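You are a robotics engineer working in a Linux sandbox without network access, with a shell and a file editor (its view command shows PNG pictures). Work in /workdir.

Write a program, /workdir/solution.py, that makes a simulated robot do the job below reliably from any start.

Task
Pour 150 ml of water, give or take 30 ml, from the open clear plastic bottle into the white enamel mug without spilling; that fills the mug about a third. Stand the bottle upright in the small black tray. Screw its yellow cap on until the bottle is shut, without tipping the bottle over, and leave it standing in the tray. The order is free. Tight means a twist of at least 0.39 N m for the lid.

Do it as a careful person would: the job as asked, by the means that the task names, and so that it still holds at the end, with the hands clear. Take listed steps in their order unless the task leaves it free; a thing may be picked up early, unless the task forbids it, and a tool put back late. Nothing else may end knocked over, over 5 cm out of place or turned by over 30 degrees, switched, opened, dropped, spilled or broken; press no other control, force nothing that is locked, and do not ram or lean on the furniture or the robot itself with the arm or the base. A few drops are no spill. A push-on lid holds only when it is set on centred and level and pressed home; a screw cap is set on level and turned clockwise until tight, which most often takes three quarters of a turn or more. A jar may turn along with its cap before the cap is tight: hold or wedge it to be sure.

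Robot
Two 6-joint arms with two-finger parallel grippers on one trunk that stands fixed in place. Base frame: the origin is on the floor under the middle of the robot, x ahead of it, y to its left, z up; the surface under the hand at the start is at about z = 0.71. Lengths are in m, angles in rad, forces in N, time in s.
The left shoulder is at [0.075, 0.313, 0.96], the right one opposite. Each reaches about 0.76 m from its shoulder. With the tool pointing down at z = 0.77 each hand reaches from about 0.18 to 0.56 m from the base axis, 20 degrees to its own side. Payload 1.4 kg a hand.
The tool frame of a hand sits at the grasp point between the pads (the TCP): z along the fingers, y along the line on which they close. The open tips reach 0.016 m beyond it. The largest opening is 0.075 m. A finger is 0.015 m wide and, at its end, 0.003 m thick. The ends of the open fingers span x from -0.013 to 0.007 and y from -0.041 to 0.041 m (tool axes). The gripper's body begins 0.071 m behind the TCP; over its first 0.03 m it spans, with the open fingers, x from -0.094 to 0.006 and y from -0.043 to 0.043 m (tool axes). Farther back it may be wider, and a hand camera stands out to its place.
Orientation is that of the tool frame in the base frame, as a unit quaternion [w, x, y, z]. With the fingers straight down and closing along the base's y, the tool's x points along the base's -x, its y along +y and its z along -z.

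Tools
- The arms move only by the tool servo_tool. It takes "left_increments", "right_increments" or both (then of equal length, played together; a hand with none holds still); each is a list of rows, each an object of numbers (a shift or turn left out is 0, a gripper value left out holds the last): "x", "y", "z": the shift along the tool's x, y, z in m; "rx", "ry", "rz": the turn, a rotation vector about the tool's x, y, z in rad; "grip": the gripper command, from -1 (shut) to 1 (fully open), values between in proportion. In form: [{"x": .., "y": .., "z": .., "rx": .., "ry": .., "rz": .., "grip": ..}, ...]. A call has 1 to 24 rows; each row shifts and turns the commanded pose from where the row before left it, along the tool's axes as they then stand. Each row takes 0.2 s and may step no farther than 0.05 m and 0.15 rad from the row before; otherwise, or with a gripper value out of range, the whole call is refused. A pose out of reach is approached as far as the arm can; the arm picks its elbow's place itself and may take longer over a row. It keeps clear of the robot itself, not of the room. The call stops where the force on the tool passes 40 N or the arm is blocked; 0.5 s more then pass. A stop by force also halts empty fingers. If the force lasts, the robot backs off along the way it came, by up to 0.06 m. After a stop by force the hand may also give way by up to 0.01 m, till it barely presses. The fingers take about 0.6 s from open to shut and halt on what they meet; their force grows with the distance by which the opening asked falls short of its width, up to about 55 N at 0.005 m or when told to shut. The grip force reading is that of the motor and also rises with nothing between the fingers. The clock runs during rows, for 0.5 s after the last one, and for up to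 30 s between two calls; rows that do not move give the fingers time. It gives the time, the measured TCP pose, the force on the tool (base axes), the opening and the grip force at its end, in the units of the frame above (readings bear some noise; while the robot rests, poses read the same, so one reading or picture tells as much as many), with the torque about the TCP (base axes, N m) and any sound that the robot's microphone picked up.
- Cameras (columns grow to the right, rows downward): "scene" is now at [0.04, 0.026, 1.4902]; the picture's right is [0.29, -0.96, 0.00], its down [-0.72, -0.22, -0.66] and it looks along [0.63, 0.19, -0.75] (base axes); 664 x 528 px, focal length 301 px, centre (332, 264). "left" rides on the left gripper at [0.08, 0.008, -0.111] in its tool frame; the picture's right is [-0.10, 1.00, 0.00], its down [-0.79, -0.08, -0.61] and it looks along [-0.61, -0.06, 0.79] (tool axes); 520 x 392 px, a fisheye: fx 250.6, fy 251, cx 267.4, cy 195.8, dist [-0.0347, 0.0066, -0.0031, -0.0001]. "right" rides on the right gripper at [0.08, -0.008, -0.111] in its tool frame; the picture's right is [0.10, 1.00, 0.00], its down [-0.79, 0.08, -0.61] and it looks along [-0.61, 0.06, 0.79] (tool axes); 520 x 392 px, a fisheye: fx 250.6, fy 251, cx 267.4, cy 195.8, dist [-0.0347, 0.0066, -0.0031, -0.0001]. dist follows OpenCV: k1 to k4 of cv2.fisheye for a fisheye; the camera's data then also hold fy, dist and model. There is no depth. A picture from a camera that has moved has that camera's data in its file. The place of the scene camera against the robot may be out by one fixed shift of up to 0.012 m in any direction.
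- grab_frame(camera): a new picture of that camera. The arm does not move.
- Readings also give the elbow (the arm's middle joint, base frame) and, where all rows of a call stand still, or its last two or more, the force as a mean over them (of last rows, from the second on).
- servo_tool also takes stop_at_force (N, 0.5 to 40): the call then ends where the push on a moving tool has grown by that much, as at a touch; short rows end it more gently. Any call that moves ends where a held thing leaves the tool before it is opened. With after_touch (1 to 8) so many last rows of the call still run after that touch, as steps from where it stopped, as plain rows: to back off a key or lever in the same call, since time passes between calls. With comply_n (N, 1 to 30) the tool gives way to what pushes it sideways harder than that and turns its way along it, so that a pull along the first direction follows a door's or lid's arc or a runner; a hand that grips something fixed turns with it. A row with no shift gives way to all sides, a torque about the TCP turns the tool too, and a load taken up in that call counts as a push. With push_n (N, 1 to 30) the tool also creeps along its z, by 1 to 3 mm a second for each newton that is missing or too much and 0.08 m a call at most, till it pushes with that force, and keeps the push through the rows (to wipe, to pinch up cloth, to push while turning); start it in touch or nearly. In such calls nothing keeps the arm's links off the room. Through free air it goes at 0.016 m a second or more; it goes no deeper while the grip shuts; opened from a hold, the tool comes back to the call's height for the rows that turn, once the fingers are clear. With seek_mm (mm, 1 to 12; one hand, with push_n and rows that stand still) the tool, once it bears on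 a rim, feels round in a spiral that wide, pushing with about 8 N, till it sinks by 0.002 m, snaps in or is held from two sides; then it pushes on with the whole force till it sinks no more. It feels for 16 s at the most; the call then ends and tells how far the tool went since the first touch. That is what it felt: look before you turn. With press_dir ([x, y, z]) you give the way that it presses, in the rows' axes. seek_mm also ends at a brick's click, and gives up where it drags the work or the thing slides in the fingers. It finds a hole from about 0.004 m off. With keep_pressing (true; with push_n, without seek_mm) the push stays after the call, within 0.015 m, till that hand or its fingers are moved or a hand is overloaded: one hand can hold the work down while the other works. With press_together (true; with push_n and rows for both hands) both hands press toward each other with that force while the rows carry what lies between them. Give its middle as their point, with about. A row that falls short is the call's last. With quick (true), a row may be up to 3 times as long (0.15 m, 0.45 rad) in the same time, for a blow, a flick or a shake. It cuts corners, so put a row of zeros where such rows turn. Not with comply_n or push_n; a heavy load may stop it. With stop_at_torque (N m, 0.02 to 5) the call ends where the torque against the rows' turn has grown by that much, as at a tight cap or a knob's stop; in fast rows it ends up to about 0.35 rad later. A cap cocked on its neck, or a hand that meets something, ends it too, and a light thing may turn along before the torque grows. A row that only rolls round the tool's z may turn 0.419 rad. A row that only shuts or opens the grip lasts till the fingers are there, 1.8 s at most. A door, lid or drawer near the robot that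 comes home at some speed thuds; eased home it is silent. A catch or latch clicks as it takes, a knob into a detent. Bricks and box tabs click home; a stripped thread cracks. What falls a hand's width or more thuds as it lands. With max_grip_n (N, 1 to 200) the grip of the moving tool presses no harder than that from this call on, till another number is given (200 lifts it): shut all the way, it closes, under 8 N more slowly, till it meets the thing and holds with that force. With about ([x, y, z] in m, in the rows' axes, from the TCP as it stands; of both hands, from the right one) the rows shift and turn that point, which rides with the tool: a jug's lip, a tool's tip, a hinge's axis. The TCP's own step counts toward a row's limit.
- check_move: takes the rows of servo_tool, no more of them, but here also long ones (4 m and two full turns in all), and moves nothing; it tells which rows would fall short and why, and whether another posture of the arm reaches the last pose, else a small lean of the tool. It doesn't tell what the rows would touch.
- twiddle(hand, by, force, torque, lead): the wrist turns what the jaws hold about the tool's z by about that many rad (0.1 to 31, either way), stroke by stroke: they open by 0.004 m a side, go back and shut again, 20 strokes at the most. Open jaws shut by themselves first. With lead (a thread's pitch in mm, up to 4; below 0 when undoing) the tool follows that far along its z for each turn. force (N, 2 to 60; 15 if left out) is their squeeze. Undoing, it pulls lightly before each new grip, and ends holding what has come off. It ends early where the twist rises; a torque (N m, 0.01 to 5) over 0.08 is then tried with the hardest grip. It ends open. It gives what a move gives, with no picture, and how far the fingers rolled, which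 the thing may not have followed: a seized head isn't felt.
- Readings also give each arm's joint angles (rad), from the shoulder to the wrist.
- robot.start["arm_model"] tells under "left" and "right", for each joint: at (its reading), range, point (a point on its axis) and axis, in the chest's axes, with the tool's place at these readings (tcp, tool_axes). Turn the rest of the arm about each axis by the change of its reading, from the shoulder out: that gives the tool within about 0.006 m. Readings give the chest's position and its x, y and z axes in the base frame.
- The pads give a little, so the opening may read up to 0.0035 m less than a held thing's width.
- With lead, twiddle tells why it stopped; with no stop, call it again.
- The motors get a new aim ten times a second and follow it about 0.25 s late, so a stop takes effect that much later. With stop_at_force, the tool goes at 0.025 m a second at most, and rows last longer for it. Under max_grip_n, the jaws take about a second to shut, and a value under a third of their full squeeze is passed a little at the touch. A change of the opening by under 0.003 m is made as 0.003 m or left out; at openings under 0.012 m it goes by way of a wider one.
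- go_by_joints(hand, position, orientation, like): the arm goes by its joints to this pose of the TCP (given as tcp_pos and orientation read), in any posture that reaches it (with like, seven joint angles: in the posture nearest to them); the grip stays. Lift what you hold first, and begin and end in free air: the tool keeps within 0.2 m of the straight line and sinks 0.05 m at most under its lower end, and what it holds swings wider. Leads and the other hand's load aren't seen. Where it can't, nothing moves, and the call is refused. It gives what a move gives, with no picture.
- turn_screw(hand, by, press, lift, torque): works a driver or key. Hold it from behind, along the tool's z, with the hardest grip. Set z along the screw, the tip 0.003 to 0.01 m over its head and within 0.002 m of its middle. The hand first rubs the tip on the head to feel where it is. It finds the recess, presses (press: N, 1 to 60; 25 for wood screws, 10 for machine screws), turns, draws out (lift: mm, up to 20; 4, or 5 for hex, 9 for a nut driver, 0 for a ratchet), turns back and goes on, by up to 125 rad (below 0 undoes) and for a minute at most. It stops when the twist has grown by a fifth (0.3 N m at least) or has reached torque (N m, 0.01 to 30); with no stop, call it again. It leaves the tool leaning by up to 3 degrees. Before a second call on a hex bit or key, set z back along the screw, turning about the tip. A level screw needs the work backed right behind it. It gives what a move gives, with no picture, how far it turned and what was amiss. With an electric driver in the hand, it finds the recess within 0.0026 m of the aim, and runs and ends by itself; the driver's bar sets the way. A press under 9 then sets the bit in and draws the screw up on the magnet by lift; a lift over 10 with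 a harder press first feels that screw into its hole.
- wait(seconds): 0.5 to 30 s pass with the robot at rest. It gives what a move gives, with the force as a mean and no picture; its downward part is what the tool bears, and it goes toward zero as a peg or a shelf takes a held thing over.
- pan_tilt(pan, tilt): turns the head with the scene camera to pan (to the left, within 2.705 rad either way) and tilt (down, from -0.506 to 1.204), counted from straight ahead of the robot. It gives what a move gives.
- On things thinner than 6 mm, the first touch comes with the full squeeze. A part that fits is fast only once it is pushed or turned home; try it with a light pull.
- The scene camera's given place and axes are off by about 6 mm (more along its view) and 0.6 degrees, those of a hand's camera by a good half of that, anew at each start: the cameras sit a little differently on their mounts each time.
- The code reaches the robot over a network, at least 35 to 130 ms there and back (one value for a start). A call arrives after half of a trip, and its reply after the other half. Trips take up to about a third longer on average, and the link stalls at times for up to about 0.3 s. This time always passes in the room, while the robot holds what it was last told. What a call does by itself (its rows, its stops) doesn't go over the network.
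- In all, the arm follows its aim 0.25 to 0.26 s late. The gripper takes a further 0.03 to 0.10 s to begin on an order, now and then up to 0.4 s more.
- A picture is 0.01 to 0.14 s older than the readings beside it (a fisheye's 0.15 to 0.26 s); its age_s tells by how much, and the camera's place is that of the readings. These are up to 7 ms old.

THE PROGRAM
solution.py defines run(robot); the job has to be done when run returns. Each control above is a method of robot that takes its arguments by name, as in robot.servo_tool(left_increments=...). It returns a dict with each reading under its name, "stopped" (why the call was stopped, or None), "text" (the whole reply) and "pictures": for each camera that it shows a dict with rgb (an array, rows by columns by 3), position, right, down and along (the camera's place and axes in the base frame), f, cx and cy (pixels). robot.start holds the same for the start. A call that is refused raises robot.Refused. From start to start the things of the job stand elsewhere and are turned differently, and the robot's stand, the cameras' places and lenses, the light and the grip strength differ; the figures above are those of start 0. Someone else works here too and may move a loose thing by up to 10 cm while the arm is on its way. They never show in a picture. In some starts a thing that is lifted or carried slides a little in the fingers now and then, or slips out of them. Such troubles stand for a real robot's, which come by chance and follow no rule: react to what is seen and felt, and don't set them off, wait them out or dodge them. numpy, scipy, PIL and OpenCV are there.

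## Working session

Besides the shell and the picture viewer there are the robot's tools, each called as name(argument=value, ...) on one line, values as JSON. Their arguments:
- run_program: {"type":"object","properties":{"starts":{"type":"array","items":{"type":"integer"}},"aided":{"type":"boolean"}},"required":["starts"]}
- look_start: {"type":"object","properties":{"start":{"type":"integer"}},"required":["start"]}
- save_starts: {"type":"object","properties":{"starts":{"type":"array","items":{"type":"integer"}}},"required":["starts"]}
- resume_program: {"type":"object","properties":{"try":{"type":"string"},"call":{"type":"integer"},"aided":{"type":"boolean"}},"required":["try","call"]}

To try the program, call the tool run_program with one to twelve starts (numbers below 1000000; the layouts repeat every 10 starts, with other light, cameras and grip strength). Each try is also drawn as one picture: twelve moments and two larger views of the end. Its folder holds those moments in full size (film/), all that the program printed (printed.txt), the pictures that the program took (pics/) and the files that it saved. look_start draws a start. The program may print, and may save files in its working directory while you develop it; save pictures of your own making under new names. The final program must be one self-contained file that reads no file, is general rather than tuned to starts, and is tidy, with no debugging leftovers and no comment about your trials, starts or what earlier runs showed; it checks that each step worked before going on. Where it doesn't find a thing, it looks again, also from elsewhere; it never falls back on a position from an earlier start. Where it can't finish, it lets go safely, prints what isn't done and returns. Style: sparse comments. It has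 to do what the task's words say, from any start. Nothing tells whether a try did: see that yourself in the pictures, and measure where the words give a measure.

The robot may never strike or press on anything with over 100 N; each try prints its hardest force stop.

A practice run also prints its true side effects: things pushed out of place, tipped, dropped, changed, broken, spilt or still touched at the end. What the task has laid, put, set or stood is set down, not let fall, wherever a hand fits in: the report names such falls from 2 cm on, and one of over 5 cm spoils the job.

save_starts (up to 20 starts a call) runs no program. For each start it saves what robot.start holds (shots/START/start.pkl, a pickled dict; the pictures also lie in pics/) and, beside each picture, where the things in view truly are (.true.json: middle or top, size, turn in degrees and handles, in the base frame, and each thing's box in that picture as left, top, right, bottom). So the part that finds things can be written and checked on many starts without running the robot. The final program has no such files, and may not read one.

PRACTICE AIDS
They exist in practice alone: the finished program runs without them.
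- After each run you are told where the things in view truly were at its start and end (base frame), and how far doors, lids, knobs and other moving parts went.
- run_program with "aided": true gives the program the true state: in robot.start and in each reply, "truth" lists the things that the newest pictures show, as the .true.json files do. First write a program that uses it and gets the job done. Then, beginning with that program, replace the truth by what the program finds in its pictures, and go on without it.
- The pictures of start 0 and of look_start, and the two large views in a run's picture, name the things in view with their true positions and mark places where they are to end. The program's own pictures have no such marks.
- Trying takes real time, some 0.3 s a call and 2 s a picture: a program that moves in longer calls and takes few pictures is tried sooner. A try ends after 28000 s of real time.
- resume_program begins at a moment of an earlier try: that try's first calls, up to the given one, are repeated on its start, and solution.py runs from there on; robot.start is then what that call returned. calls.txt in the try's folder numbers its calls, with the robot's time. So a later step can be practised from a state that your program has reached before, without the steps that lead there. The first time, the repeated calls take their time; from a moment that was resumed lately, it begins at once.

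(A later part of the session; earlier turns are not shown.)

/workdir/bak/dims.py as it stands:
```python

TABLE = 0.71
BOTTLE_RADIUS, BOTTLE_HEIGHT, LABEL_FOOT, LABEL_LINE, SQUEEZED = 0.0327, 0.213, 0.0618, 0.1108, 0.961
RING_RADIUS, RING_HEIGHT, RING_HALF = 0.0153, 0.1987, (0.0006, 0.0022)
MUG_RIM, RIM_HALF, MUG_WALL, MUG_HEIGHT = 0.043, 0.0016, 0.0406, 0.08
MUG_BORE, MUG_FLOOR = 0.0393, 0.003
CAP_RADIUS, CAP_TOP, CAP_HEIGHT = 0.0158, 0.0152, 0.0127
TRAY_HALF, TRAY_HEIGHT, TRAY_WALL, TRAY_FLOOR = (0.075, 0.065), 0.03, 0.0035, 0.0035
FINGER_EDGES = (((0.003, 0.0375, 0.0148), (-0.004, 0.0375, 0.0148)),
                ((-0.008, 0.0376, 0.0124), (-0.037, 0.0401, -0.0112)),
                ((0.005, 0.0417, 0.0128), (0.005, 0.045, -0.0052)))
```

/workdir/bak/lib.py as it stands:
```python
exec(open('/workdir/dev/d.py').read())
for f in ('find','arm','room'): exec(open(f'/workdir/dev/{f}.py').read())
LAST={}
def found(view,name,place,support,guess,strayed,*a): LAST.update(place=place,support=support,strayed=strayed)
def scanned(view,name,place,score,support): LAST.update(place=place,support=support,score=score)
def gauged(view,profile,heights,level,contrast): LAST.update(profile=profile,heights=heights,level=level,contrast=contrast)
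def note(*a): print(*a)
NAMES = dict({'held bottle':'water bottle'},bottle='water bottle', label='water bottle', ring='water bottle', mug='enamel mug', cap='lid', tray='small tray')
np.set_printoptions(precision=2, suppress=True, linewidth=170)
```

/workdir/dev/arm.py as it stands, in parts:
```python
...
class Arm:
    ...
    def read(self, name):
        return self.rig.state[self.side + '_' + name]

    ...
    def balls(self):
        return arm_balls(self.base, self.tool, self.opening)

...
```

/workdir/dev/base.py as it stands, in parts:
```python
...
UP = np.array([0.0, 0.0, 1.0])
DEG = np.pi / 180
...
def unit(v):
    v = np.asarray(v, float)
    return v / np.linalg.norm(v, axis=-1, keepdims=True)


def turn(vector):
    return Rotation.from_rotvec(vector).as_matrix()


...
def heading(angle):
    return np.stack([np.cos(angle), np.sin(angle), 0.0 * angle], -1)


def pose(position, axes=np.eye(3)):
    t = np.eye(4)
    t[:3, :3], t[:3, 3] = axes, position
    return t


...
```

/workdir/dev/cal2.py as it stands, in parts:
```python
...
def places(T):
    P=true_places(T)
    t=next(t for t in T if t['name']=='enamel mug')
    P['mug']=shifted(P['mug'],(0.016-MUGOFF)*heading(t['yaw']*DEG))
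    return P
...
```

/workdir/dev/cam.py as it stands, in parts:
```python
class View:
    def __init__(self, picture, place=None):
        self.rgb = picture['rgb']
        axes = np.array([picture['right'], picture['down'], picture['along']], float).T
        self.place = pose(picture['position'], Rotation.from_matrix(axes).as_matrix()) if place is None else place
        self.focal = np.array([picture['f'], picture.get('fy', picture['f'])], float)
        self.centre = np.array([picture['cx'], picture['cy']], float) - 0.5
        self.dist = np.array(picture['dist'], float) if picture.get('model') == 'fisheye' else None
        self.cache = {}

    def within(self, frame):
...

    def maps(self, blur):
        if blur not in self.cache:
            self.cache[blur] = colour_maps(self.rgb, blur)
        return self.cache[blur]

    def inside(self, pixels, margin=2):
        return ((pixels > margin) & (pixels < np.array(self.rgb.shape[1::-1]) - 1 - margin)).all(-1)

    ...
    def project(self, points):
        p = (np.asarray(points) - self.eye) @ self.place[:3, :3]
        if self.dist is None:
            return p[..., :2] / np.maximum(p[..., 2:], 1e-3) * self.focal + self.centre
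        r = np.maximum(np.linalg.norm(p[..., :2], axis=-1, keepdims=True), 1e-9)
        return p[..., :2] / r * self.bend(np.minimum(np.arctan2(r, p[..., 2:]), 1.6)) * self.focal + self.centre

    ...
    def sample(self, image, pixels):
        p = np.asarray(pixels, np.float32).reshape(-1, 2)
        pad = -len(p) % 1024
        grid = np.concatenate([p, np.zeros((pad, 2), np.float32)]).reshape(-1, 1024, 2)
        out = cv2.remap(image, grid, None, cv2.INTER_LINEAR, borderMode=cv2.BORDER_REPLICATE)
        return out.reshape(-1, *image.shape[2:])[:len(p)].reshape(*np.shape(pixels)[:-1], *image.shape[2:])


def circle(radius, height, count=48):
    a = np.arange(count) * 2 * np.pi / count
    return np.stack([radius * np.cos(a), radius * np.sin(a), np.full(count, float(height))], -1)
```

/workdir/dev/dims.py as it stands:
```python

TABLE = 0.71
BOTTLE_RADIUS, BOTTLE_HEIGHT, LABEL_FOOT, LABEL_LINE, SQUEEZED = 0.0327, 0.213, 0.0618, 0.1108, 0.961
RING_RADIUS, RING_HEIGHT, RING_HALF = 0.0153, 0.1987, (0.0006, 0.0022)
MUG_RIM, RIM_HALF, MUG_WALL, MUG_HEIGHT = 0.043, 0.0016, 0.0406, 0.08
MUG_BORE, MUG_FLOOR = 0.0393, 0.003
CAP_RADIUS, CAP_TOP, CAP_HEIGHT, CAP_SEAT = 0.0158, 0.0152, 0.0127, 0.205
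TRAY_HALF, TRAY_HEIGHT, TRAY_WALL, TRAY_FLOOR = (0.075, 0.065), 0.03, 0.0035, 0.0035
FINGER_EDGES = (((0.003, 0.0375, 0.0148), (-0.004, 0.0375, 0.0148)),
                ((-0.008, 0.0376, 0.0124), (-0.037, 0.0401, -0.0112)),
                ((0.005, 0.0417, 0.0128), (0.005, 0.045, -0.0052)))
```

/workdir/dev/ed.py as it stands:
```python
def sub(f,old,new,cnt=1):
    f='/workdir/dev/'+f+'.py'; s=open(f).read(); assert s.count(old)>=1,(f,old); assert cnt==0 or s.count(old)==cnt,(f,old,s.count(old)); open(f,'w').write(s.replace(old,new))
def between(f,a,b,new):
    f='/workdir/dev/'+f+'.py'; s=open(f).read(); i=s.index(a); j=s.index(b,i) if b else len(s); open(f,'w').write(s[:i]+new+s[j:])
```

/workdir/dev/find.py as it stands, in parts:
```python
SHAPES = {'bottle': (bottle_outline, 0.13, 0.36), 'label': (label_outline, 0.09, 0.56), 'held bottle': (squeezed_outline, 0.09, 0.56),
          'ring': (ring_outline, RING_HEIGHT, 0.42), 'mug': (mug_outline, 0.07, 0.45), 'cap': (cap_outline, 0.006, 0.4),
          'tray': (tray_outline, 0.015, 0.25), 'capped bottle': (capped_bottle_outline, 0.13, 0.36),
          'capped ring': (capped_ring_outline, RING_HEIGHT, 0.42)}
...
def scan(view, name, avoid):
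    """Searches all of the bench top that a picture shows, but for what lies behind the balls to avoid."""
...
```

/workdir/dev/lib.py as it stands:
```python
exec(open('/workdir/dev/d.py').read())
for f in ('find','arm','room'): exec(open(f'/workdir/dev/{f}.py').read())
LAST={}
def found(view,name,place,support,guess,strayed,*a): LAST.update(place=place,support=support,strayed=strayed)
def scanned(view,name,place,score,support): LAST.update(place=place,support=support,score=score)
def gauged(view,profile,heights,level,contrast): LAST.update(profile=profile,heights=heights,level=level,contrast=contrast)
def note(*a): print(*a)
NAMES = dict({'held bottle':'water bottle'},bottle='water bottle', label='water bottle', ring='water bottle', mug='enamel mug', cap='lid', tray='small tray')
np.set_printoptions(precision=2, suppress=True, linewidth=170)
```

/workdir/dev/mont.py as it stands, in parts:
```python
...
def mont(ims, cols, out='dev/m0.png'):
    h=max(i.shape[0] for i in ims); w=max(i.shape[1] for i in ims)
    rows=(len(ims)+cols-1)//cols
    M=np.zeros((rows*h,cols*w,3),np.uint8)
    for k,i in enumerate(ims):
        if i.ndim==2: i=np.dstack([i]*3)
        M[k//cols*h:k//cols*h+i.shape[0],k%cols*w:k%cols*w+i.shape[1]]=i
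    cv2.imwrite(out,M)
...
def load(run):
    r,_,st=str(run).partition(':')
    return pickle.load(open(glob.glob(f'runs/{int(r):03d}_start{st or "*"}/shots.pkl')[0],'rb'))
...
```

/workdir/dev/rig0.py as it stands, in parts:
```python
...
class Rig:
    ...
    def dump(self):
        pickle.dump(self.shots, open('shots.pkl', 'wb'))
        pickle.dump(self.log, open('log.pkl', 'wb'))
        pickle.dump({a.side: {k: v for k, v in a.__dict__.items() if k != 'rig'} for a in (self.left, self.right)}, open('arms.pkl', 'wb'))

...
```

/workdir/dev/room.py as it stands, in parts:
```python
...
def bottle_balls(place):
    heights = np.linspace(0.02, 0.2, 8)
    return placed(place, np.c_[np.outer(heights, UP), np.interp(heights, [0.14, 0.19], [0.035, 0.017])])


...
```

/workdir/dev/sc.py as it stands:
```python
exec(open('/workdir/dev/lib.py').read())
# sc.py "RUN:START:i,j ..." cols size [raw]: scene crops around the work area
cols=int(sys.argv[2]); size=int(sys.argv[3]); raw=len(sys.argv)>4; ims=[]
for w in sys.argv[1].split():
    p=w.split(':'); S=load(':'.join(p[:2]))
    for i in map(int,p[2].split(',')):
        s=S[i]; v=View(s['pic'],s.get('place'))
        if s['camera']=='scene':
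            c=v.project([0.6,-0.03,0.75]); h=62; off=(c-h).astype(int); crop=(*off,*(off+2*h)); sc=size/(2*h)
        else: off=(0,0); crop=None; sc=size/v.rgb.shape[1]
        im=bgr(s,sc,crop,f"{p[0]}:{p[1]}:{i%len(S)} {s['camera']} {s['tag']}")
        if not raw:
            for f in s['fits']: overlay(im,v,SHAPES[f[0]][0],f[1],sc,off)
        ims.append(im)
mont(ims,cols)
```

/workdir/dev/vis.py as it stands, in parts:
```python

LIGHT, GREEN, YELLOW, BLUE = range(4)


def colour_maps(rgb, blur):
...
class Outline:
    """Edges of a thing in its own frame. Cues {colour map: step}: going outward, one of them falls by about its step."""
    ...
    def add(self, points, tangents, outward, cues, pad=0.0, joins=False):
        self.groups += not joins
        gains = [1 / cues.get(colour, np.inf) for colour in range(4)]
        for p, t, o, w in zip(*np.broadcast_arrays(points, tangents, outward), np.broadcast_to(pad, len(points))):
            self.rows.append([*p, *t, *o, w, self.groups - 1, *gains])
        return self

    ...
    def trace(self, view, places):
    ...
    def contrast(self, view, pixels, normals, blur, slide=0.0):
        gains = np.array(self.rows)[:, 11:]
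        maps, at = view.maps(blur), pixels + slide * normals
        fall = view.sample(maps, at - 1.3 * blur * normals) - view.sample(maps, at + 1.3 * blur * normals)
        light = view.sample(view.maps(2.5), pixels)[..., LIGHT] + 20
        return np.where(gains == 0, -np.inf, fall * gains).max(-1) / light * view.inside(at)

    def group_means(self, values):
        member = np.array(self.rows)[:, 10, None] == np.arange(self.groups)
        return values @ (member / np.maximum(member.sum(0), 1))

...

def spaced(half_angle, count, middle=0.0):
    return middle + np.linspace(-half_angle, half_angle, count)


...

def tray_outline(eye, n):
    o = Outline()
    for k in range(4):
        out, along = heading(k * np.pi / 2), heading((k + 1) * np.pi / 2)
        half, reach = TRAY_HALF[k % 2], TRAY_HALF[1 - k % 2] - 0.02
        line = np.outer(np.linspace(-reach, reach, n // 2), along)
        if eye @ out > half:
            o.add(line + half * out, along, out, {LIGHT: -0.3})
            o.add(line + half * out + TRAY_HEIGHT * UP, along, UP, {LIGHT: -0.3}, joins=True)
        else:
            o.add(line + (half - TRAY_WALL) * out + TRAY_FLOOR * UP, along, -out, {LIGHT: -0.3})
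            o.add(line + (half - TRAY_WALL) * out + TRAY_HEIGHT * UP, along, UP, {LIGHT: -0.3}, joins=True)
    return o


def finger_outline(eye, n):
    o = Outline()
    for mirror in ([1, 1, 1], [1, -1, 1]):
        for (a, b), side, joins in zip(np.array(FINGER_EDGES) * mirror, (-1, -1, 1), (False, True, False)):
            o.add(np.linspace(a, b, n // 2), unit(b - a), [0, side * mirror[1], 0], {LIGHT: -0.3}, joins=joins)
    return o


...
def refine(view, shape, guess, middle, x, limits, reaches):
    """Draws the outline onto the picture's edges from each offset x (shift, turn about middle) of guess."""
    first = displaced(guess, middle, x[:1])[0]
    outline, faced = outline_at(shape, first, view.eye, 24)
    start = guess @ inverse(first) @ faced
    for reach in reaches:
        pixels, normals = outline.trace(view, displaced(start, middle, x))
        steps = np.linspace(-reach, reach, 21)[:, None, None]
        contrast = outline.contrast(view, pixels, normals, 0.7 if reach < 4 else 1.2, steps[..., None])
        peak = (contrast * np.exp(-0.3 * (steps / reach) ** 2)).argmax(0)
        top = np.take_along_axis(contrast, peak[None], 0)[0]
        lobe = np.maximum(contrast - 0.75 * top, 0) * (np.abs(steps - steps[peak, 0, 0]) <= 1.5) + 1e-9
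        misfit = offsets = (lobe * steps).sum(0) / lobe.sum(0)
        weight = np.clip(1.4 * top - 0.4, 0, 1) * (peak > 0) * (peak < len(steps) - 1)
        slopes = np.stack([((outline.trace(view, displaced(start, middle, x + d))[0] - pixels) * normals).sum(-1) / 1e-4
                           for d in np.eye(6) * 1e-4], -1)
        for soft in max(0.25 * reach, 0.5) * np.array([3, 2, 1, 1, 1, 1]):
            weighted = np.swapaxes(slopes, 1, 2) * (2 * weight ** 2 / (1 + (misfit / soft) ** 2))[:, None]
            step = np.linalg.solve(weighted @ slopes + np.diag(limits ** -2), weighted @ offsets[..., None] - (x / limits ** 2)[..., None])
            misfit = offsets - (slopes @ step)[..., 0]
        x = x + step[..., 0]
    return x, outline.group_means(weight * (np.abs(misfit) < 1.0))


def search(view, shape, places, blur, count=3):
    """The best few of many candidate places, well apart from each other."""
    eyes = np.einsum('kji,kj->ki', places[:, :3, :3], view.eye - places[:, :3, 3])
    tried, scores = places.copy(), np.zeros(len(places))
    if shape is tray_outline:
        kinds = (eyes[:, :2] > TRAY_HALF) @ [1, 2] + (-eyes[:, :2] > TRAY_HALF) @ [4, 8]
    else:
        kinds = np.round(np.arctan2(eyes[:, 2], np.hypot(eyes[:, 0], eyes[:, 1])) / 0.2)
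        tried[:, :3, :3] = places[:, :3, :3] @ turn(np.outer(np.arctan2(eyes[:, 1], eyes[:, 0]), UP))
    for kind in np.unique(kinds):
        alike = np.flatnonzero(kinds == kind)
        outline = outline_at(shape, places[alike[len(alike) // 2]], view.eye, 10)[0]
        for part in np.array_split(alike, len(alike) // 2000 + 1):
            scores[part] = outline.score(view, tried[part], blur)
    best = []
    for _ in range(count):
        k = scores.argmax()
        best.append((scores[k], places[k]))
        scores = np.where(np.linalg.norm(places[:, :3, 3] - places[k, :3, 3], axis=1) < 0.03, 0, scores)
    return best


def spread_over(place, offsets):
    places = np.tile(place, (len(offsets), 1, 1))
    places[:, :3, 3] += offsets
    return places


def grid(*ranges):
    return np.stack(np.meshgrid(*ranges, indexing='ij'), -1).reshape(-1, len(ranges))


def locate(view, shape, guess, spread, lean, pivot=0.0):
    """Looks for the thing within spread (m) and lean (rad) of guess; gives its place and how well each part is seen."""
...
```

View /workdir/dev/m0.png

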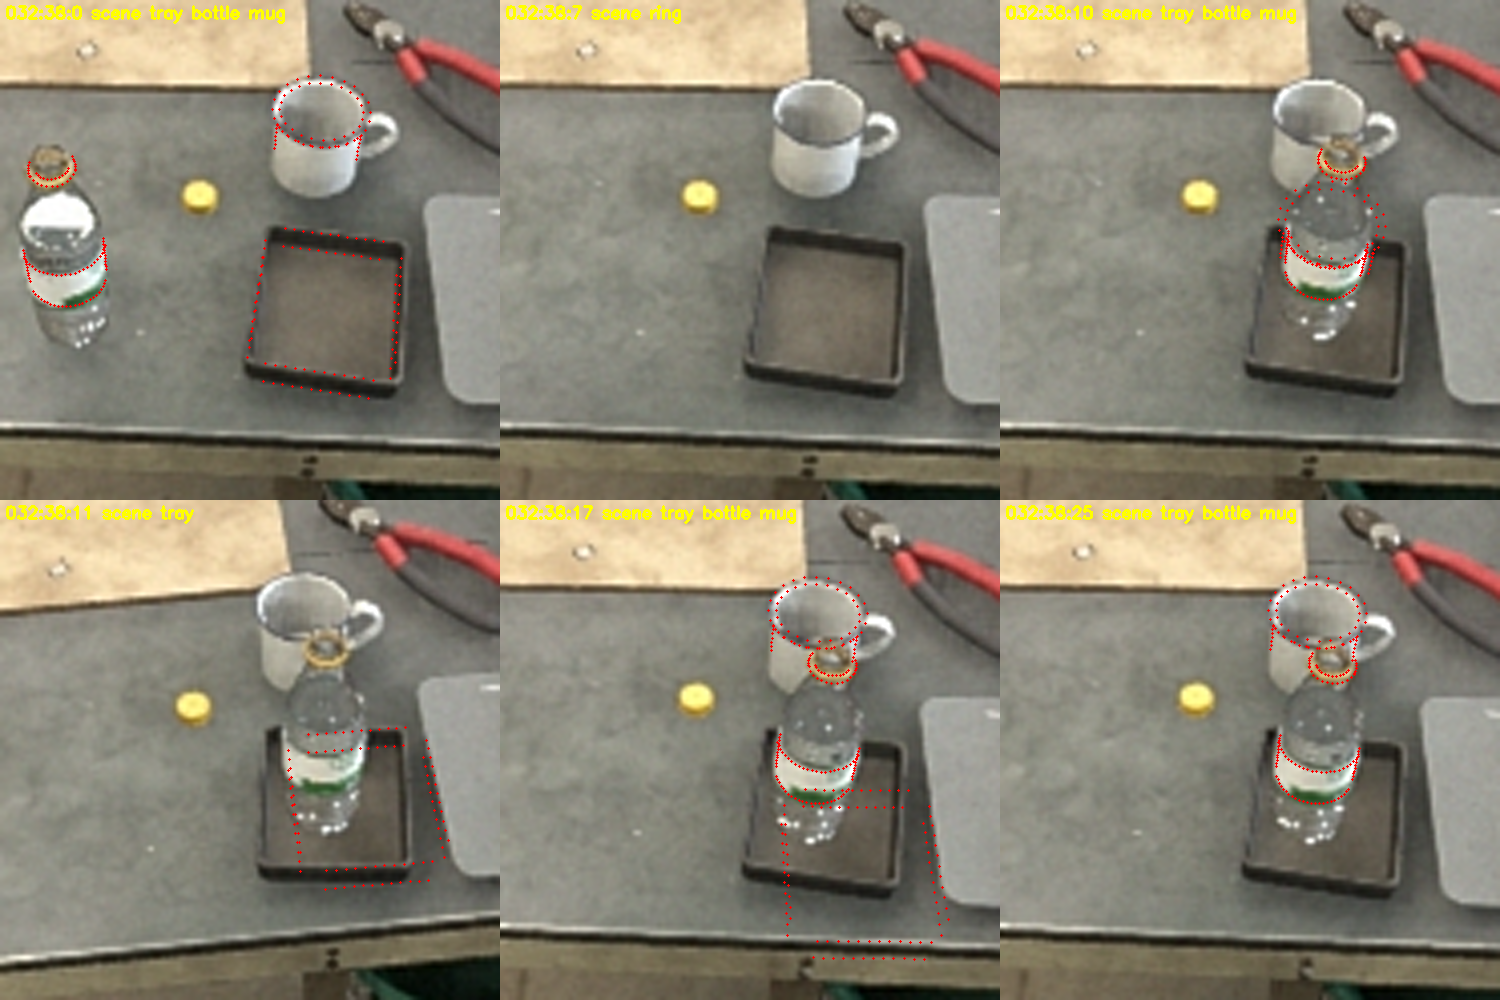

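```bash
cd /workdir && nproc && cat dev/d.py && cat > dev/mkset.py <<'EOF'
exec(open('/workdir/dev/lib.py').read())
import glob
out=[]
for d in sorted(glob.glob('/workdir/runs/0[1-9]*_start*/shots.pkl')):
    r,s=d.split('/')[-2].split('_start')
    if int(r)<18: continue
    S=pickle.load(open(d,'rb')); T={}; seen=set()
    for i,sh in enumerate(S):
        for t in sh.get('truth') or []: T[t['name']]=t
        names=[f[0] for f in sh['fits']]
        if 'tray' in names and sh.get('truth') and 'small tray' in T:
            key=(s,tuple(np.round(T['water bottle']['centre'],2)),tuple(np.round(sh['pic']['along'],1)))
            if key in seen: continue
            seen.add(key)
            out.append(dict(id=f'{r}:{s}:{i}',pic=sh['pic'],place=sh.get('place'),camera=sh['camera'],truth=dict(T),state=sh['state'],names=names))
pickle.dump(out,open('/workdir/dev/set.pkl','wb'))
print(len(out),len({o['id'].split(':')[1] for o in out}),sum(o['camera']!='scene' for o in out))
EOF
python3 dev/mkset.py
```

```text
2
import sys; sys.path.insert(0,'/workdir/dev')
exec(open('/workdir/dev/base.py').read()); exec(open('/workdir/dev/cam.py').read())
exec(open('/workdir/dev/dims.py').read()); exec(open('/workdir/dev/vis.py').read())
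from mont import *
import json
np.set_printoptions(precision=4, suppress=True, linewidth=170)
def draw(im,px,sc,off=(0,0),col=(0,0,255),r=1):
    for p in np.reshape(px,(-1,2)):
        if np.all(np.isfinite(p)) and np.abs(p).max()<1e4: cv2.circle(im,(int(round((p[0]-off[0]+.5)*sc-.5)),int(round((p[1]-off[1]+.5)*sc-.5))),r,col,-1)
def tr(s,name):
    return next((t for t in s['truth'] if t['name']==name),None)
def tool_of(s,side):
    w,x,y,z=s['state'][side+'_orientation']
    return pose(s['state'][side+'_tcp_pos'],Rotation.from_quat([x,y,z,w]).as_matrix())

def overlay(im,v,shape,place,sc,off=(0,0),col=(0,0,255)):
    o,p=outline_at(shape,place,v.eye,24)
    draw(im,o.trace(v,p)[0],sc,off,col)
250 26 7
```

```bash
cd /workdir && cat > dev/t23.py <<'EOF'
exec(open('/workdir/dev/lib.py').read())
D=pickle.load(open('/workdir/dev/set.pkl','rb'))
ims=[]; got=set()
for o in D:
    s=o['id'].split(':')[1]; t=o['truth']['small tray']; b=o['truth']['water bottle']
    if s in got or o['camera']!='scene' or np.hypot(*(np.array(t['centre'])-b['centre'])[:2])>.05: continue
    got.add(s); v=View(o['pic']); c=v.project([t['centre'][0]+.04,t['centre'][1],.73]); off=(c-42).astype(int)
    ims.append(bgr(o,200/84,(*off,*(off+84)),o['id']))
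mont(ims,7)
EOF
python3 dev/t23.py
```

```text
(no output)
```

View /workdir/dev/m0.png

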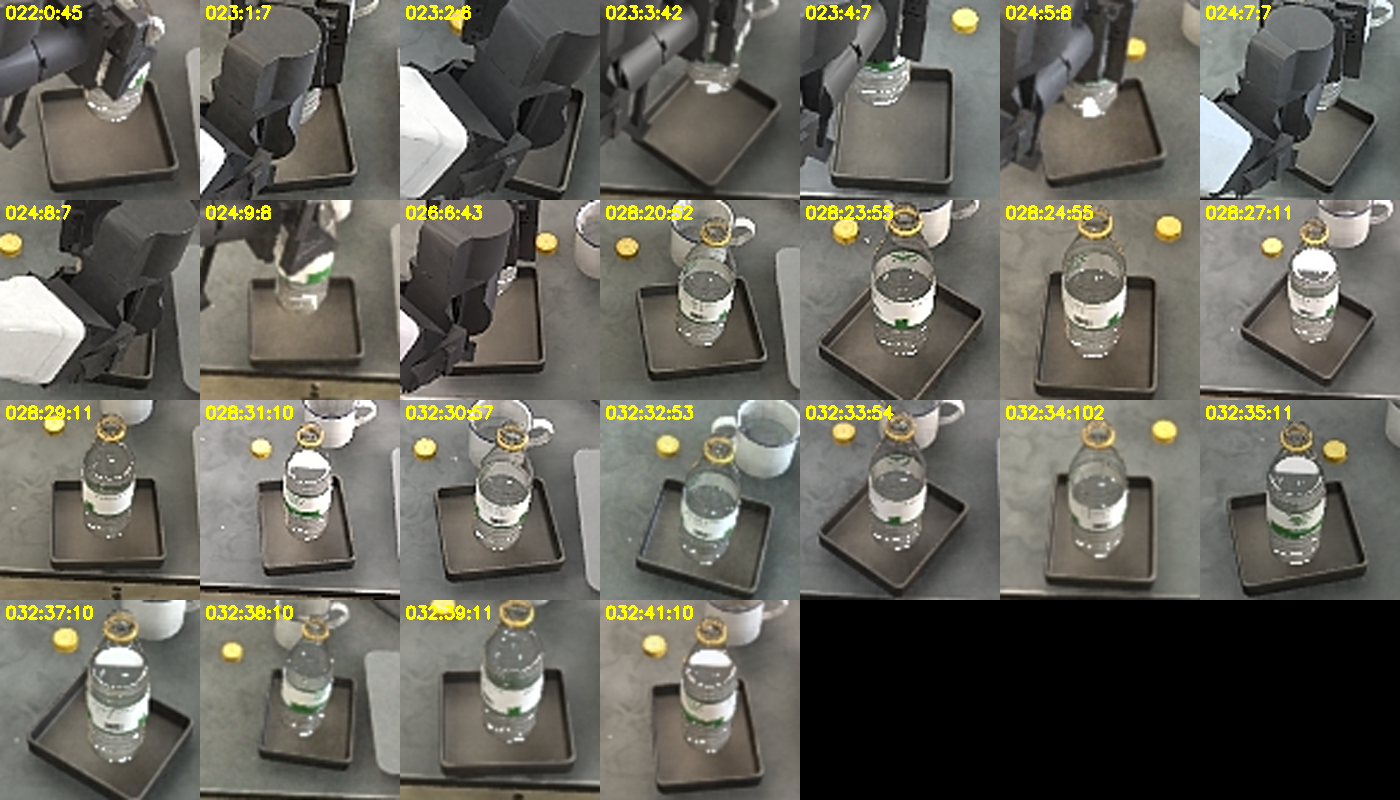

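```bash
cd /workdir && cat > dev/t24.py <<'EOF'
exec(open('/workdir/dev/lib.py').read())
import time
D=[o for o in pickle.load(open('/workdir/dev/set.pkl','rb')) if int(o['id'][:3])>=26 and o['id'][:5] not in ('026:6','026:9','026:2')]
def tray_score(view, places, floor=0.1, step=0.25):
    grey = cv2.erode(view.maps(0.5)[..., LIGHT], np.ones((3, 3))) + 10
    sides = []
    for k in range(4):
        out, along = heading(k * np.pi / 2), heading((k + 1) * np.pi / 2)
        wall = np.outer(spaced(TRAY_HALF[1 - k % 2] - 0.016, 7), along) + (TRAY_HALF[k % 2] - TRAY_WALL / 2) * out
        foot, rim, beyond = (view.project((wall + shift) @ np.swapaxes(places[:, :3, :3], 1, 2) + places[:, None, :3, 3])
                             for shift in (0, TRAY_HEIGHT * UP, 0.013 * out))
        normal = unit((foot[:, -1:] - foot[:, :1])[..., ::-1] * [1, -1])
        reach = normal * (np.abs(((rim - foot) * normal).sum(-1, keepdims=True)) / 2 + np.linalg.norm(beyond - foot, axis=-1, keepdims=True))
        left, middle, right = (view.sample(grey, (foot + rim) / 2 + s * reach) for s in (-1, 0, 1))
        sides.append(np.tanh((1 - middle / np.minimum(left, right)).clip(0) / step).mean(-1))
    return np.exp(np.log(np.array(sides) + floor).mean(0)) - floor
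R=[]
for o in D:
    v=View(o['pic'],o['place']); t=o['truth']['small tray']
    spots = grid(np.arange(0.34, 0.88, .007), np.arange(-0.45, 0.5, .007), [TABLE]); spots = spots[v.inside(v.project(spots), 8)]
    yaws=np.arange(0,180,10); t0=time.time()
    sc=np.array([tray_score(v,spread_over(pose([0,0,0],turn(y*DEG*UP)),spots)) for y in yaws])
    near=np.hypot(*(spots[:,:2]-t['centre'][:2]).T)<(.035 if o['camera']=='scene' else .06)
    a=np.unravel_index(np.argmax(sc*near),sc.shape); far=np.hypot(*(spots[:,:2]-spots[a[1],:2]).T)>.02; b=np.unravel_index(np.argmax(sc*far),sc.shape)
    R.append((sc[a]-sc[b],o['id'],o['camera'],round(sc[a],2),round(sc[b],2),((spots[a[1],:2]-t['centre'][:2])*1000).round(),(yaws[a[0]]-t['yaw']+90)%180-90,((spots[b[1],:2]-t['centre'][:2])*1000).round()))
print(len(R),time.time()-t0)
for r in sorted(R,key=lambda r:r[0])[:22]: print(*r[1:])
print('true',np.percentile([r[3] for r in R],[0,5,50]),'false',np.percentile([r[4] for r in R],[50,95,100]), 'yaw',np.percentile([abs(r[6]) for r in R],[50,90,95,100]))
EOF
python3 dev/t24.py
```

```text
146 1.2609176635742188
026:8:51 scene 0.36 0.41 [-1. -6.] 87.0 [-141.  -69.]
026:5:8 scene 0.37 0.42 [9. 0.] -85.0 [-54.   0.]
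026:1:8 scene 0.38 0.41 [-1.  7.] 1.0 [ -50. -413.]
032:38:11 scene 0.51 0.46 [13. -6.] 7.0 [-43.  -6.]
032:34:102 scene 0.44 0.39 [-6.  1.] 1.0 [ 92. 484.]
032:34:103 scene 0.45 0.38 [1. 1.] -9.0 [ 85. 484.]
027:9:20 scene 0.45 0.39 [11. -2.] 6.0 [ 123. -422.]
032:38:10 scene 0.48 0.41 [13. -6.] 7.0 [-43.  -6.]
032:34:125 scene 0.47 0.39 [-7. -2.] 1.0 [ 91. 488.]
032:39:67 scene 0.54 0.46 [12. -5.] 6.0 [  -9. -411.]
028:24:87 scene 0.51 0.42 [6. 5.] 2.0 [ 90. 488.]
032:39:7 scene 0.56 0.45 [13. -5.] 6.0 [  -1. -411.]
026:1:10 scene 0.63 0.52 [-1. 14.] 1.0 [-43.   0.]
032:38:26 scene 0.56 0.44 [ 20. -13.] -3.0 [-43.  -6.]
032:39:11 scene 0.57 0.45 [13. -5.] 6.0 [  -1. -411.]
032:38:17 scene 0.53 0.4 [ 20. -13.] -3.0 [-43.  -6.]
032:34:67 scene 0.56 0.43 [-6.  1.] 1.0 [ -20. -356.]
032:39:0 scene 0.6 0.47 [13. -5.] 6.0 [  -1. -418.]
028:23:76 scene 0.62 0.49 [-5.  1.] -6.0 [ -33. -405.]
027:9:93 scene 0.53 0.4 [11. -3.] 6.0 [  60. -311.]
032:38:12 left 0.63 0.5 [6. 8.] 7.0 [-50.   8.]
026:8:8 scene 0.61 0.47 [7. 1.] -3.0 [  77. -356.]
true [0.36 0.49 0.69] false [0.42 0.49 0.54] yaw [ 4.    6.    6.75 87.  ]
```

```bash
cd /workdir && cat > dev/t25.py <<'EOF'
exec(open('/workdir/dev/lib.py').read())
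D=[o for o in pickle.load(open('/workdir/dev/set.pkl','rb')) if int(o['id'][:3])>=27]
def samples(view, places):
    grey = np.log(cv2.erode(view.maps(0.5)[..., LIGHT], np.ones((3, 3))) + 10)
    sides = []
    for k in range(4):
        out, along = heading(k * np.pi / 2), heading((k + 1) * np.pi / 2)
        wall = np.outer(spaced(TRAY_HALF[1 - k % 2] - 0.018, 7), along) + (TRAY_HALF[k % 2] - TRAY_WALL / 2) * out
        foot, rim, beyond = (view.project((wall + shift) @ np.swapaxes(places[:, :3, :3], 1, 2) + places[:, None, :3, 3])
                             for shift in (0, TRAY_HEIGHT * UP, 0.013 * out))
        normal = unit((foot[:, -1:] - foot[:, :1])[..., ::-1] * [1, -1])
        normal=normal*np.sign(((beyond-foot)*normal).sum(-1,keepdims=True))
        reach = normal * (np.abs(((rim - foot) * normal).sum(-1, keepdims=True)) / 2 + np.linalg.norm(beyond - foot, axis=-1, keepdims=True))
        sides.append([view.sample(grey, (foot + rim) / 2 + s * reach) for s in (-1, 0, 1)])
    return np.transpose(sides,(1,2,0,3))
out=[]
for o in D:
    v=View(o['pic'],o['place']); t=o['truth']['small tray']
    spots = grid(np.arange(0.34, 0.88, .006), np.arange(-0.45, 0.5, .006), [TABLE]); spots = spots[v.inside(v.project(spots), 8)]
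    P=np.concatenate([spread_over(pose([0,0,0],turn(y*DEG*UP)),spots) for y in np.arange(0,180,9)])
    S=np.concatenate([samples(v,p) for p in np.array_split(P,40)],1)
    sc=np.tanh((np.minimum(S[0],S[2])-S[1]).clip(0)/.25).mean((1,2)); k=np.argsort(-sc)[:6000]
    out.append((o['id'],o['camera'],t,P[k,:2,3],np.arctan2(P[k,1,0],P[k,0,0])/DEG,S[:,k].astype(np.float16)))
pickle.dump(out,open('/tmp/traysamples.pkl','wb'))
EOF
time python3 dev/t25.py; cat > dev/t26.py <<'EOF'
import pickle,numpy as np
np.set_printoptions(precision=2,suppress=True)
D=pickle.load(open('/tmp/traysamples.pkl','rb'))
def geo(s,f=.1): return np.exp(np.log(np.maximum(s+f,.02)).mean(1))-f
def mad(x): return np.median(np.abs(x-np.median(x,(1,2),keepdims=True)),(1,2))
V={
'base':lambda i,m,o:geo(np.tanh((np.minimum(i,o)-m).clip(0)/.28).mean(2)),
'signed':lambda i,m,o:geo(np.tanh((np.minimum(i,o)-m)/.28).mean(2)),
'flat':lambda i,m,o:geo(np.tanh((np.minimum(i,o)-m).clip(0)/.28).mean(2))*np.exp(-2*mad(o)-2*mad(i)),
'like':lambda i,m,o:geo((np.tanh((np.minimum(i,o)-m).clip(0)/.2)*np.exp(-((o-np.median(o,(1,2),keepdims=True))/.3)**2-((i-np.median(i,(1,2),keepdims=True))/.3)**2)).mean(2)),
'likeo':lambda i,m,o:geo((np.tanh((np.minimum(i,o)-m).clip(0)/.2)*np.exp(-((o-np.median(o,(1,2),keepdims=True))/.25)**2)).mean(2)),
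'likeo+':lambda i,m,o:geo((np.tanh((np.minimum(i,o)-m).clip(0)/.2)*np.exp(-((o-np.median(o,(1,2),keepdims=True))/.25)**2)*(i<o+.1)).mean(2)),
'pair':lambda i,m,o:geo((np.tanh((np.minimum(i,o)-m).clip(0)/.2)*np.exp(-((o-i-.25)/.35)**2)).mean(2)),
'pair2':lambda i,m,o:geo((np.tanh((np.minimum(i,o)-m).clip(0)/.15)*np.exp(-((o-i-.25)/.35)**2-((o-np.median(o,(1,2),keepdims=True))/.3)**2)).mean(2),.05),
}
for n,f in V.items():
    R=[]
    for id,cam,t,xy,yaw,S in D:
        sc=f(*S.astype(np.float32)); near=np.hypot(*(xy-t['centre'][:2]).T)<(.03 if cam=='scene' else .06)
        a=np.argmax(sc*near); b=np.argmax(sc*(np.hypot(*(xy-xy[a]).T)>.025))
        R.append((sc[a]/sc[b],sc[a],sc[b],id))
    R.sort(); A=np.array([r[:3] for r in R])
    print(n,'ratio',np.percentile(A[:,0],[0,3,10,50]),'true',np.percentile(A[:,1],[0,5,50]),'false',np.percentile(A[:,2],[50,95,100]),[r[3] for r in R[:3]])
EOF
python3 dev/t26.py
```

```text
base ratio [0.94 1.09 1.22 1.69] true [0.42 0.52 0.71] false [0.44 0.49 0.6 ] ['027:9:20', '032:34:102', '028:24:87']
signed ratio [0.88 1.4  1.72 3.1 ] true [0.23 0.38 0.66] false [0.22 0.3  0.38] ['032:34:102', '032:34:12', '032:34:17']
flat ratio [1.02 1.11 1.23 1.82] true [0.29 0.32 0.5 ] false [0.27 0.33 0.44] ['032:38:12', '032:38:11', '028:24:87']
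like ratio [0.81 0.99 1.21 1.82] true [0.26 0.34 0.52] false [0.29 0.36 0.49] ['028:24:87', '032:34:102', '028:24:55']
likeo ratio [0.78 0.9  1.15 1.69] true [0.31 0.38 0.57] false [0.33 0.42 0.53] ['032:34:102', '032:34:125', '032:34:103']
likeo+ ratio [0.68 0.9  1.03 1.39] true [0.22 0.28 0.42] false [0.31 0.4  0.49] ['032:38:71', '032:38:0', '032:38:10']
pair ratio [0.81 0.89 1.01 1.27] true [0.27 0.31 0.42] false [0.33 0.42 0.48] ['027:9:20', '032:39:11', '032:39:7']
pair2 ratio [0.81 0.94 1.04 1.35] true [0.22 0.26 0.37] false [0.27 0.35 0.4 ] ['032:33:48', '032:38:71', '032:34:125']
real	4m40.740s
user	4m25.834s
sys	0m12.454s
```

```bash
cd /workdir && cat >> dev/t26.py <<'EOF'
print()
for id,cam,t,xy,yaw,S in D:
    if id in ('032:34:102','032:34:12','032:34:0','028:24:55','032:38:10','032:38:11','027:9:20'):
        i,m,o=S.astype(np.float32); sc=V['signed'](i,m,o); near=np.hypot(*(xy-t['centre'][:2]).T)<.03; a=np.argmax(sc*near); b=np.argmax(sc*~near)
        print(id,round(sc[a],2),round(sc[b],2),xy[b],'o-m',(o-m)[a].mean(1),'i-m',(i-m)[a].mean(1),'| false',(o-m)[b].mean(1),(i-m)[b].mean(1))
EOF
sed -i 's/^for n,f in V.items():/for n,f in list(V.items())[1:2]:/' dev/t26.py; python3 dev/t26.py; python3 dev/sc.py "032:34:0,12,102 028:24:55" 4 400 raw
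```

```text
signed ratio [0.88 1.4  1.72 3.1 ] true [0.23 0.38 0.66] false [0.22 0.3  0.38] ['032:34:102', '032:34:12', '032:34:17']

027:9:20 0.33 0.19 [ 0.53 -0.2 ] o-m [0.19 0.24 0.44 0.28] i-m [0.04 0.61 0.27 0.45] | false [0.05 0.36 0.09 0.  ] [0.58 0.59 0.1  0.01]
028:24:55 0.53 0.24 [0.48 0.15] o-m [0.54 0.62 0.12 0.46] i-m [0.35 0.3  0.69 0.27] | false [0.01 1.11 0.3  0.04] [0.03 1.17 0.61 0.04]
032:34:0 0.42 0.28 [0.6  0.49] o-m [0.79 0.34 0.5  0.29] i-m [0.8  0.08 0.81 0.01] | false [0.23 0.34 0.34 0.08] [0.24 0.28 0.24 0.12]
032:34:12 0.37 0.28 [0.6  0.49] o-m [0.25 0.35 1.03 0.31] i-m [ 1.02 -0.03  0.76  0.16] | false [0.25 0.35 0.35 0.1 ] [0.24 0.3  0.24 0.06]
032:34:102 0.23 0.26 [0.6  0.49] o-m [0.26 0.36 0.45 0.32] i-m [ 0.88 -0.06  0.26  0.21] | false [0.23 0.35 0.34 0.09] [0.22 0.3  0.22 0.05]
032:38:10 0.41 0.19 [ 0.5  -0.09] o-m [0.77 0.22 0.21 0.33] i-m [0.9  0.41 0.19 0.09] | false [0.45 0.16 0.39 0.32] [0.59 0.14 0.16 0.05]
032:38:11 0.45 0.28 [ 0.5  -0.09] o-m [0.79 0.19 0.2  0.42] i-m [0.91 0.33 0.21 0.18] | false [0.38 0.35 0.81 0.2 ] [0.2  0.04 0.92 0.13]
```

View /workdir/dev/m0.png

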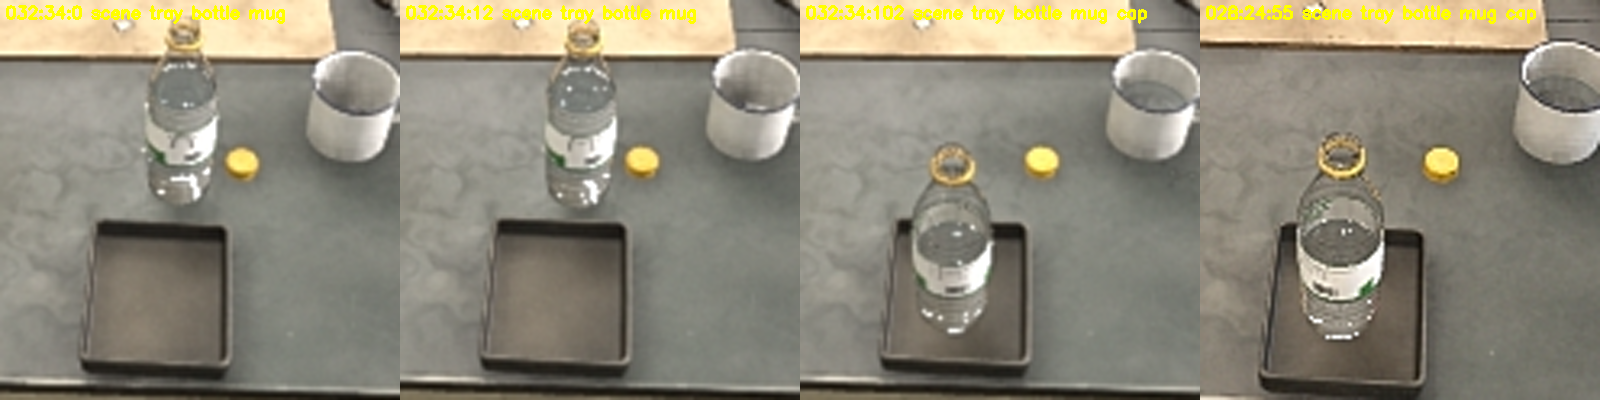

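```bash
cd /workdir && cat > dev/t26.py <<'EOF'
import pickle,numpy as np
np.set_printoptions(precision=2,suppress=True)
D=pickle.load(open('/tmp/traysamples.pkl','rb'))
def geo(s,f=.1): return np.exp(np.log(np.maximum(s+f,.02)).mean(1))-f
def mad(x): return np.median(np.abs(x-np.median(x,(1,2),keepdims=True)),(1,2))
def rough(x): return np.minimum(np.abs(np.diff(x,axis=2)),.4).mean((1,2))
V={}
for c in (0.1,0.2):
  for s in (.15,.28):
    for k in (0,3):
      V[f'c{c} s{s} k{k}']=lambda i,m,o,c=c,s=s,k=k:geo(np.tanh((np.minimum(i+c,o)-m)/s).mean(2))*np.exp(-k*(rough(o)+rough(m)))
for k in (2,4,6):
  for c in (0,.1): V[f'c{c} all{k}']=lambda i,m,o,k=k,c=c:geo(np.tanh((np.minimum(i+c,o)-m)/.2).mean(2))*np.exp(-k*(rough(o)+rough(m)+rough(i))/1.5)
for n,f in V.items():
    R=[]
    for id,cam,t,xy,yaw,S in D:
        sc=f(*S.astype(np.float32)); near=np.hypot(*(xy-t['centre'][:2]).T)<(.03 if cam=='scene' else .06)
        a=np.argmax(sc*near); b=np.argmax(sc*(np.hypot(*(xy-xy[a]).T)>.025))
        R.append((sc[a]/sc[b],sc[a],sc[b],id))
    R.sort(); A=np.array([r[:3] for r in R])
    print(n,'ratio',np.percentile(A[:,0],[0,3,10,50]),'true',np.percentile(A[:,1],[0,5,50]),'false',np.percentile(A[:,2],[50,95,100]),[r[3] for r in R[:3]])
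EOF
python3 dev/t26.py
```

```text
c0.1 s0.15 k0 ratio [0.81 1.25 1.36 1.92] true [0.42 0.58 0.85] false [0.45 0.52 0.56] ['032:39:67', '032:38:11', '032:41:10']
c0.1 s0.15 k3 ratio [0.85 1.08 1.24 1.84] true [0.24 0.34 0.53] false [0.3  0.33 0.34] ['032:39:67', '032:38:12', '029:29:12']
c0.1 s0.28 k0 ratio [0.99 1.35 1.49 2.24] true [0.39 0.51 0.75] false [0.34 0.42 0.49] ['032:39:67', '032:38:11', '032:34:102']
c0.1 s0.28 k3 ratio [1.03 1.32 1.54 2.27] true [0.22 0.3  0.47] false [0.21 0.23 0.25] ['032:39:67', '028:24:87', '032:38:12']
c0.2 s0.15 k0 ratio [0.62 1.   1.17 1.59] true [0.45 0.63 0.87] false [0.54 0.68 0.74] ['032:39:67', '032:39:11', '032:38:11']
c0.2 s0.15 k3 ratio [0.65 1.04 1.17 1.75] true [0.26 0.37 0.55] false [0.33 0.38 0.41] ['032:39:67', '032:38:12', '032:39:11']
c0.2 s0.28 k0 ratio [0.75 1.17 1.33 1.76] true [0.4  0.55 0.78] false [0.43 0.53 0.56] ['032:39:67', '032:38:11', '032:39:11']
c0.2 s0.28 k3 ratio [0.78 1.14 1.42 2.11] true [0.23 0.33 0.5 ] false [0.24 0.28 0.31] ['032:39:67', '032:39:11', '032:38:12']
c0 all2 ratio [1.02 1.31 1.77 2.88] true [0.18 0.28 0.51] false [0.17 0.21 0.22] ['032:34:102', '032:39:67', '027:9:20']
c0.1 all2 ratio [0.88 1.2  1.35 2.02] true [0.25 0.38 0.57] false [0.29 0.33 0.36] ['032:39:67', '028:24:87', '029:29:12']
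c0 all4 ratio [0.86 1.12 1.58 2.82] true [0.12 0.19 0.37] false [0.13 0.17 0.19] ['032:34:102', '027:9:20', '032:39:67']
c0.1 all4 ratio [0.78 1.   1.17 1.85] true [0.16 0.25 0.42] false [0.23 0.26 0.27] ['032:39:67', '029:29:12', '032:38:12']
c0 all6 ratio [0.73 0.96 1.28 2.63] true [0.09 0.13 0.27] false [0.1  0.14 0.15] ['027:9:20', '032:34:102', '032:39:67']
c0.1 all6 ratio [0.62 0.79 1.   1.58] true [0.11 0.16 0.3 ] false [0.2  0.22 0.22] ['032:39:67', '029:29:12', '032:38:12']
```

```bash
cd /workdir && cp dev/vis.py bak/vis_032.py && cp dev/cam.py bak/cam_032.py && cp dev/find.py bak/find_032.py && python3 - <<'EOF'
exec(open('/workdir/dev/ed.py').read())
sub('cam', "        self.cache = {}\n", "        self.cache, self.clear = {}, np.ones(self.rgb.shape[:2], np.float32)\n")
sub('cam', "    def maps(self, blur):", '''    def without(self, balls):
        """The same view, with what these balls hide marked as unknown."""
        view = copy.copy(self)
        view.clear = self.clear.copy()
        for ball in balls[(balls[:, :3] - self.eye) @ self.place[:3, 2] > 0.05]:
            radius = ball[3] * self.focal[0] / np.linalg.norm(ball[:3] - self.eye)
            cv2.circle(view.clear, self.project(ball[:3]).round().astype(int).tolist(), int(radius + 1), 0.0, -1)
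        return view

    def maps(self, blur):''')
between('vis', "    def group_means(self, values):", "def spaced(", '''    def group_means(self, values, clear=1.0):
        member = np.array(self.rows)[:, 10, None] == np.arange(self.groups)
        return (values * clear) @ member / np.maximum((np.ones_like(values) * clear) @ member, 0.4 * member.sum(0))

    def score(self, view, places, blur):
        pixels, normals = self.trace(view, places)
        means = self.group_means(np.tanh(self.contrast(view, pixels, normals, blur)), view.sample(view.clear, pixels))
        return np.exp(np.log(np.maximum(means, 0.02)).mean(-1))


''')
sub('vis', "    return x, outline.group_means(weight * (np.abs(misfit) < 1.0))", "    return x, outline.group_means(weight * (np.abs(misfit) < 1.0), clear)")
sub('vis', "        weight = np.clip(1.4 * top - 0.4, 0, 1) * (peak > 0) * (peak < len(steps) - 1)\n", "        clear = view.sample(view.clear, pixels)\n        weight = np.clip(1.4 * top - 0.4, 0, 1) * (peak > 0) * (peak < len(steps) - 1) * clear\n")
between('vis', "def tray_outline(", "def finger_outline(", '''def tray_outline(eye, n):
    o = Outline()
    for k in range(4):
        out, along = heading(k * np.pi / 2), heading((k + 1) * np.pi / 2)
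        half, reach = TRAY_HALF[k % 2], TRAY_HALF[1 - k % 2] - 0.015
        line, facing_out = np.outer(np.linspace(-reach, reach, n), along), (eye @ out - half) / np.linalg.norm(eye)
        if facing_out > 0:
            o.add(line + half * out, along, out, {LIGHT: -0.3})
        else:
            o.add(line + (half - TRAY_WALL) * out + TRAY_HEIGHT * UP, along, out, {LIGHT: -0.25})
        if facing_out > EDGE_ON:
            o.add(line + half * out + TRAY_HEIGHT * UP, along, UP, {LIGHT: -0.3}, joins=True)
        elif facing_out < -EDGE_ON:
            o.add(line + (half - TRAY_WALL) * out + TRAY_FLOOR * UP, along, -out, {LIGHT: -0.3}, joins=True)
    return o


''')
sub('vis', "LIGHT, GREEN, YELLOW, BLUE = range(4)\n", "LIGHT, GREEN, YELLOW, BLUE = range(4)\nEDGE_ON = 0.3\n")
sub('vis', "        kinds = (eyes[:, :2] > TRAY_HALF) @ [1, 2] + (-eyes[:, :2] > TRAY_HALF) @ [4, 8]\n",
 "        facing_out = (np.c_[eyes[:, :2], -eyes[:, :2]] - TRAY_HALF * 2) / np.linalg.norm(eyes, axis=1, keepdims=True)\n        kinds = np.digitize(facing_out, [-EDGE_ON, 0, EDGE_ON]) @ 4 ** np.arange(4)\n")
EOF
cat > dev/t27.py <<'EOF'
import sys,time
exec(open('/workdir/dev/lib.py').read())
name,mask=sys.argv[1],int(sys.argv[2])
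if len(sys.argv)>3: exec(sys.argv[3])
D=[o for o in pickle.load(open('/workdir/dev/set.pkl','rb')) if int(o['id'][:3])>=27]
R=[]; t0=time.time()
for o in D:
    v=View(o['pic'],o['place']); t=o['truth'][NAMES[name]]; b=o['truth']['water bottle']; far=v.dist is None
    c=np.array(t['centre'][:2])-(.0153*heading(t['yaw']*DEG)[:2] if name=='mug' else 0)
    if not v.inside(v.project(np.r_[c,.75]),15): continue
    if mask and 'bottle' in ' '.join(o['names']):
        p=scan(v,[n for n in o['names'] if 'bottle' in n][0],[])
        if p is not None: v=v.without(bottle_balls(p))
    shape,pivot,_=SHAPES[name]; step=0.008 if name=='tray' else .004
    spots = grid(np.arange(0.34, 0.88, step), np.arange(-0.45, 0.5, step), [TABLE]); spots = spots[v.inside(v.project(spots), 8)]
    turns = np.arange(0, 180, 12) * DEG if name == 'tray' else [0.0]
    places = np.concatenate([spread_over(pose([0, 0, 0], turn(yaw * UP)), spots) for yaw in turns])
    spread, lean = ([0.006, 0.006, 0.0005], [0.003, 0.003, 0.15]) if far else ([0.012, 0.012, 0.01], [0.04, 0.04, 0.15])
    hits = [(score, *locate(v, shape, place, spread, lean)) for score, place in search(v, shape, places, (1.2 if name == 'tray' else 0.9) * (1 if far else 1.6))]
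    H=[(s*u.mean(),s,u.mean(),np.hypot(*(p[:2,3]-c))<(.03 if far else .06),((p[:2,3]-c)*1000).round()) for s,p,u in hits]
    T=max([h for h in H if h[3]],key=lambda h:h[0],default=(0,0,0,0,0)); F=max([h for h in H if not h[3]],key=lambda h:h[0],default=(1e-3,0,0,0,0))
    R.append((T[0]/F[0],*T[:3],*F[:3],o['id'],o['camera'],T[4],F[4]))
R.sort(key=lambda r:r[0]); A=np.array([r[:7] for r in R],float)
print(name,mask,len(R),round(time.time()-t0),'ratio',np.percentile(A[:,0],[0,3,10,50]),'true prod',np.percentile(A[:,1],[0,3,10,50]),'false prod',np.percentile(A[:,4],[50,95,100]))
for r in R[:5]: print('   ',np.array(r[:7]),*r[7:])
EOF
(OMP_NUM_THREADS=1 python3 dev/t27.py tray 1 > /tmp/a.txt &  OMP_NUM_THREADS=1 python3 dev/t27.py mug 1 > /tmp/b.txt; wait); cat /tmp/a.txt /tmp/b.txt
```

```text
tray 1 123 416 ratio [0.   0.71 1.89 3.8 ] true prod [0.   0.1  0.25 0.41] false prod [0.11 0.16 0.2 ]
    [0.   0.   0.   0.   0.2  0.31 0.63] 032:38:0 scene 0 [ 14. -38.]
    [0.   0.   0.   0.   0.2  0.32 0.63] 032:38:6 scene 0 [ 14. -38.]
    [0.   0.   0.   0.   0.15 0.33 0.44] 032:38:26 scene 0 [ 95. -29.]
    [0.   0.   0.   0.   0.2  0.31 0.63] 032:38:71 scene 0 [ 14. -38.]
    [1.08 0.16 0.26 0.61 0.14 0.34 0.42] 032:38:11 scene [15. -9.] [ 96. -29.]
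mug 1 123 139 ratio [0.   1.89 2.42 3.91] true prod [0.   0.16 0.2  0.28] false prod [0.07 0.11 0.12]
    [0.   0.   0.   0.   0.11 0.26 0.43] 032:38:11 scene 0 [-112.  -12.]
    [1.12 0.11 0.25 0.46 0.1  0.32 0.31] 032:38:26 scene [24. -9.] [-109. -367.]
    [1.75 0.16 0.29 0.53 0.09 0.28 0.33] 032:38:17 scene [24. -9.] [-108. -368.]
    [1.84 0.18 0.35 0.52 0.1  0.26 0.38] 032:41:6 scene [-4. -5.] [-138. -359.]
    [1.92 0.14 0.31 0.46 0.07 0.27 0.28] 032:38:10 scene [24. -8.] [-322.  -40.]
```

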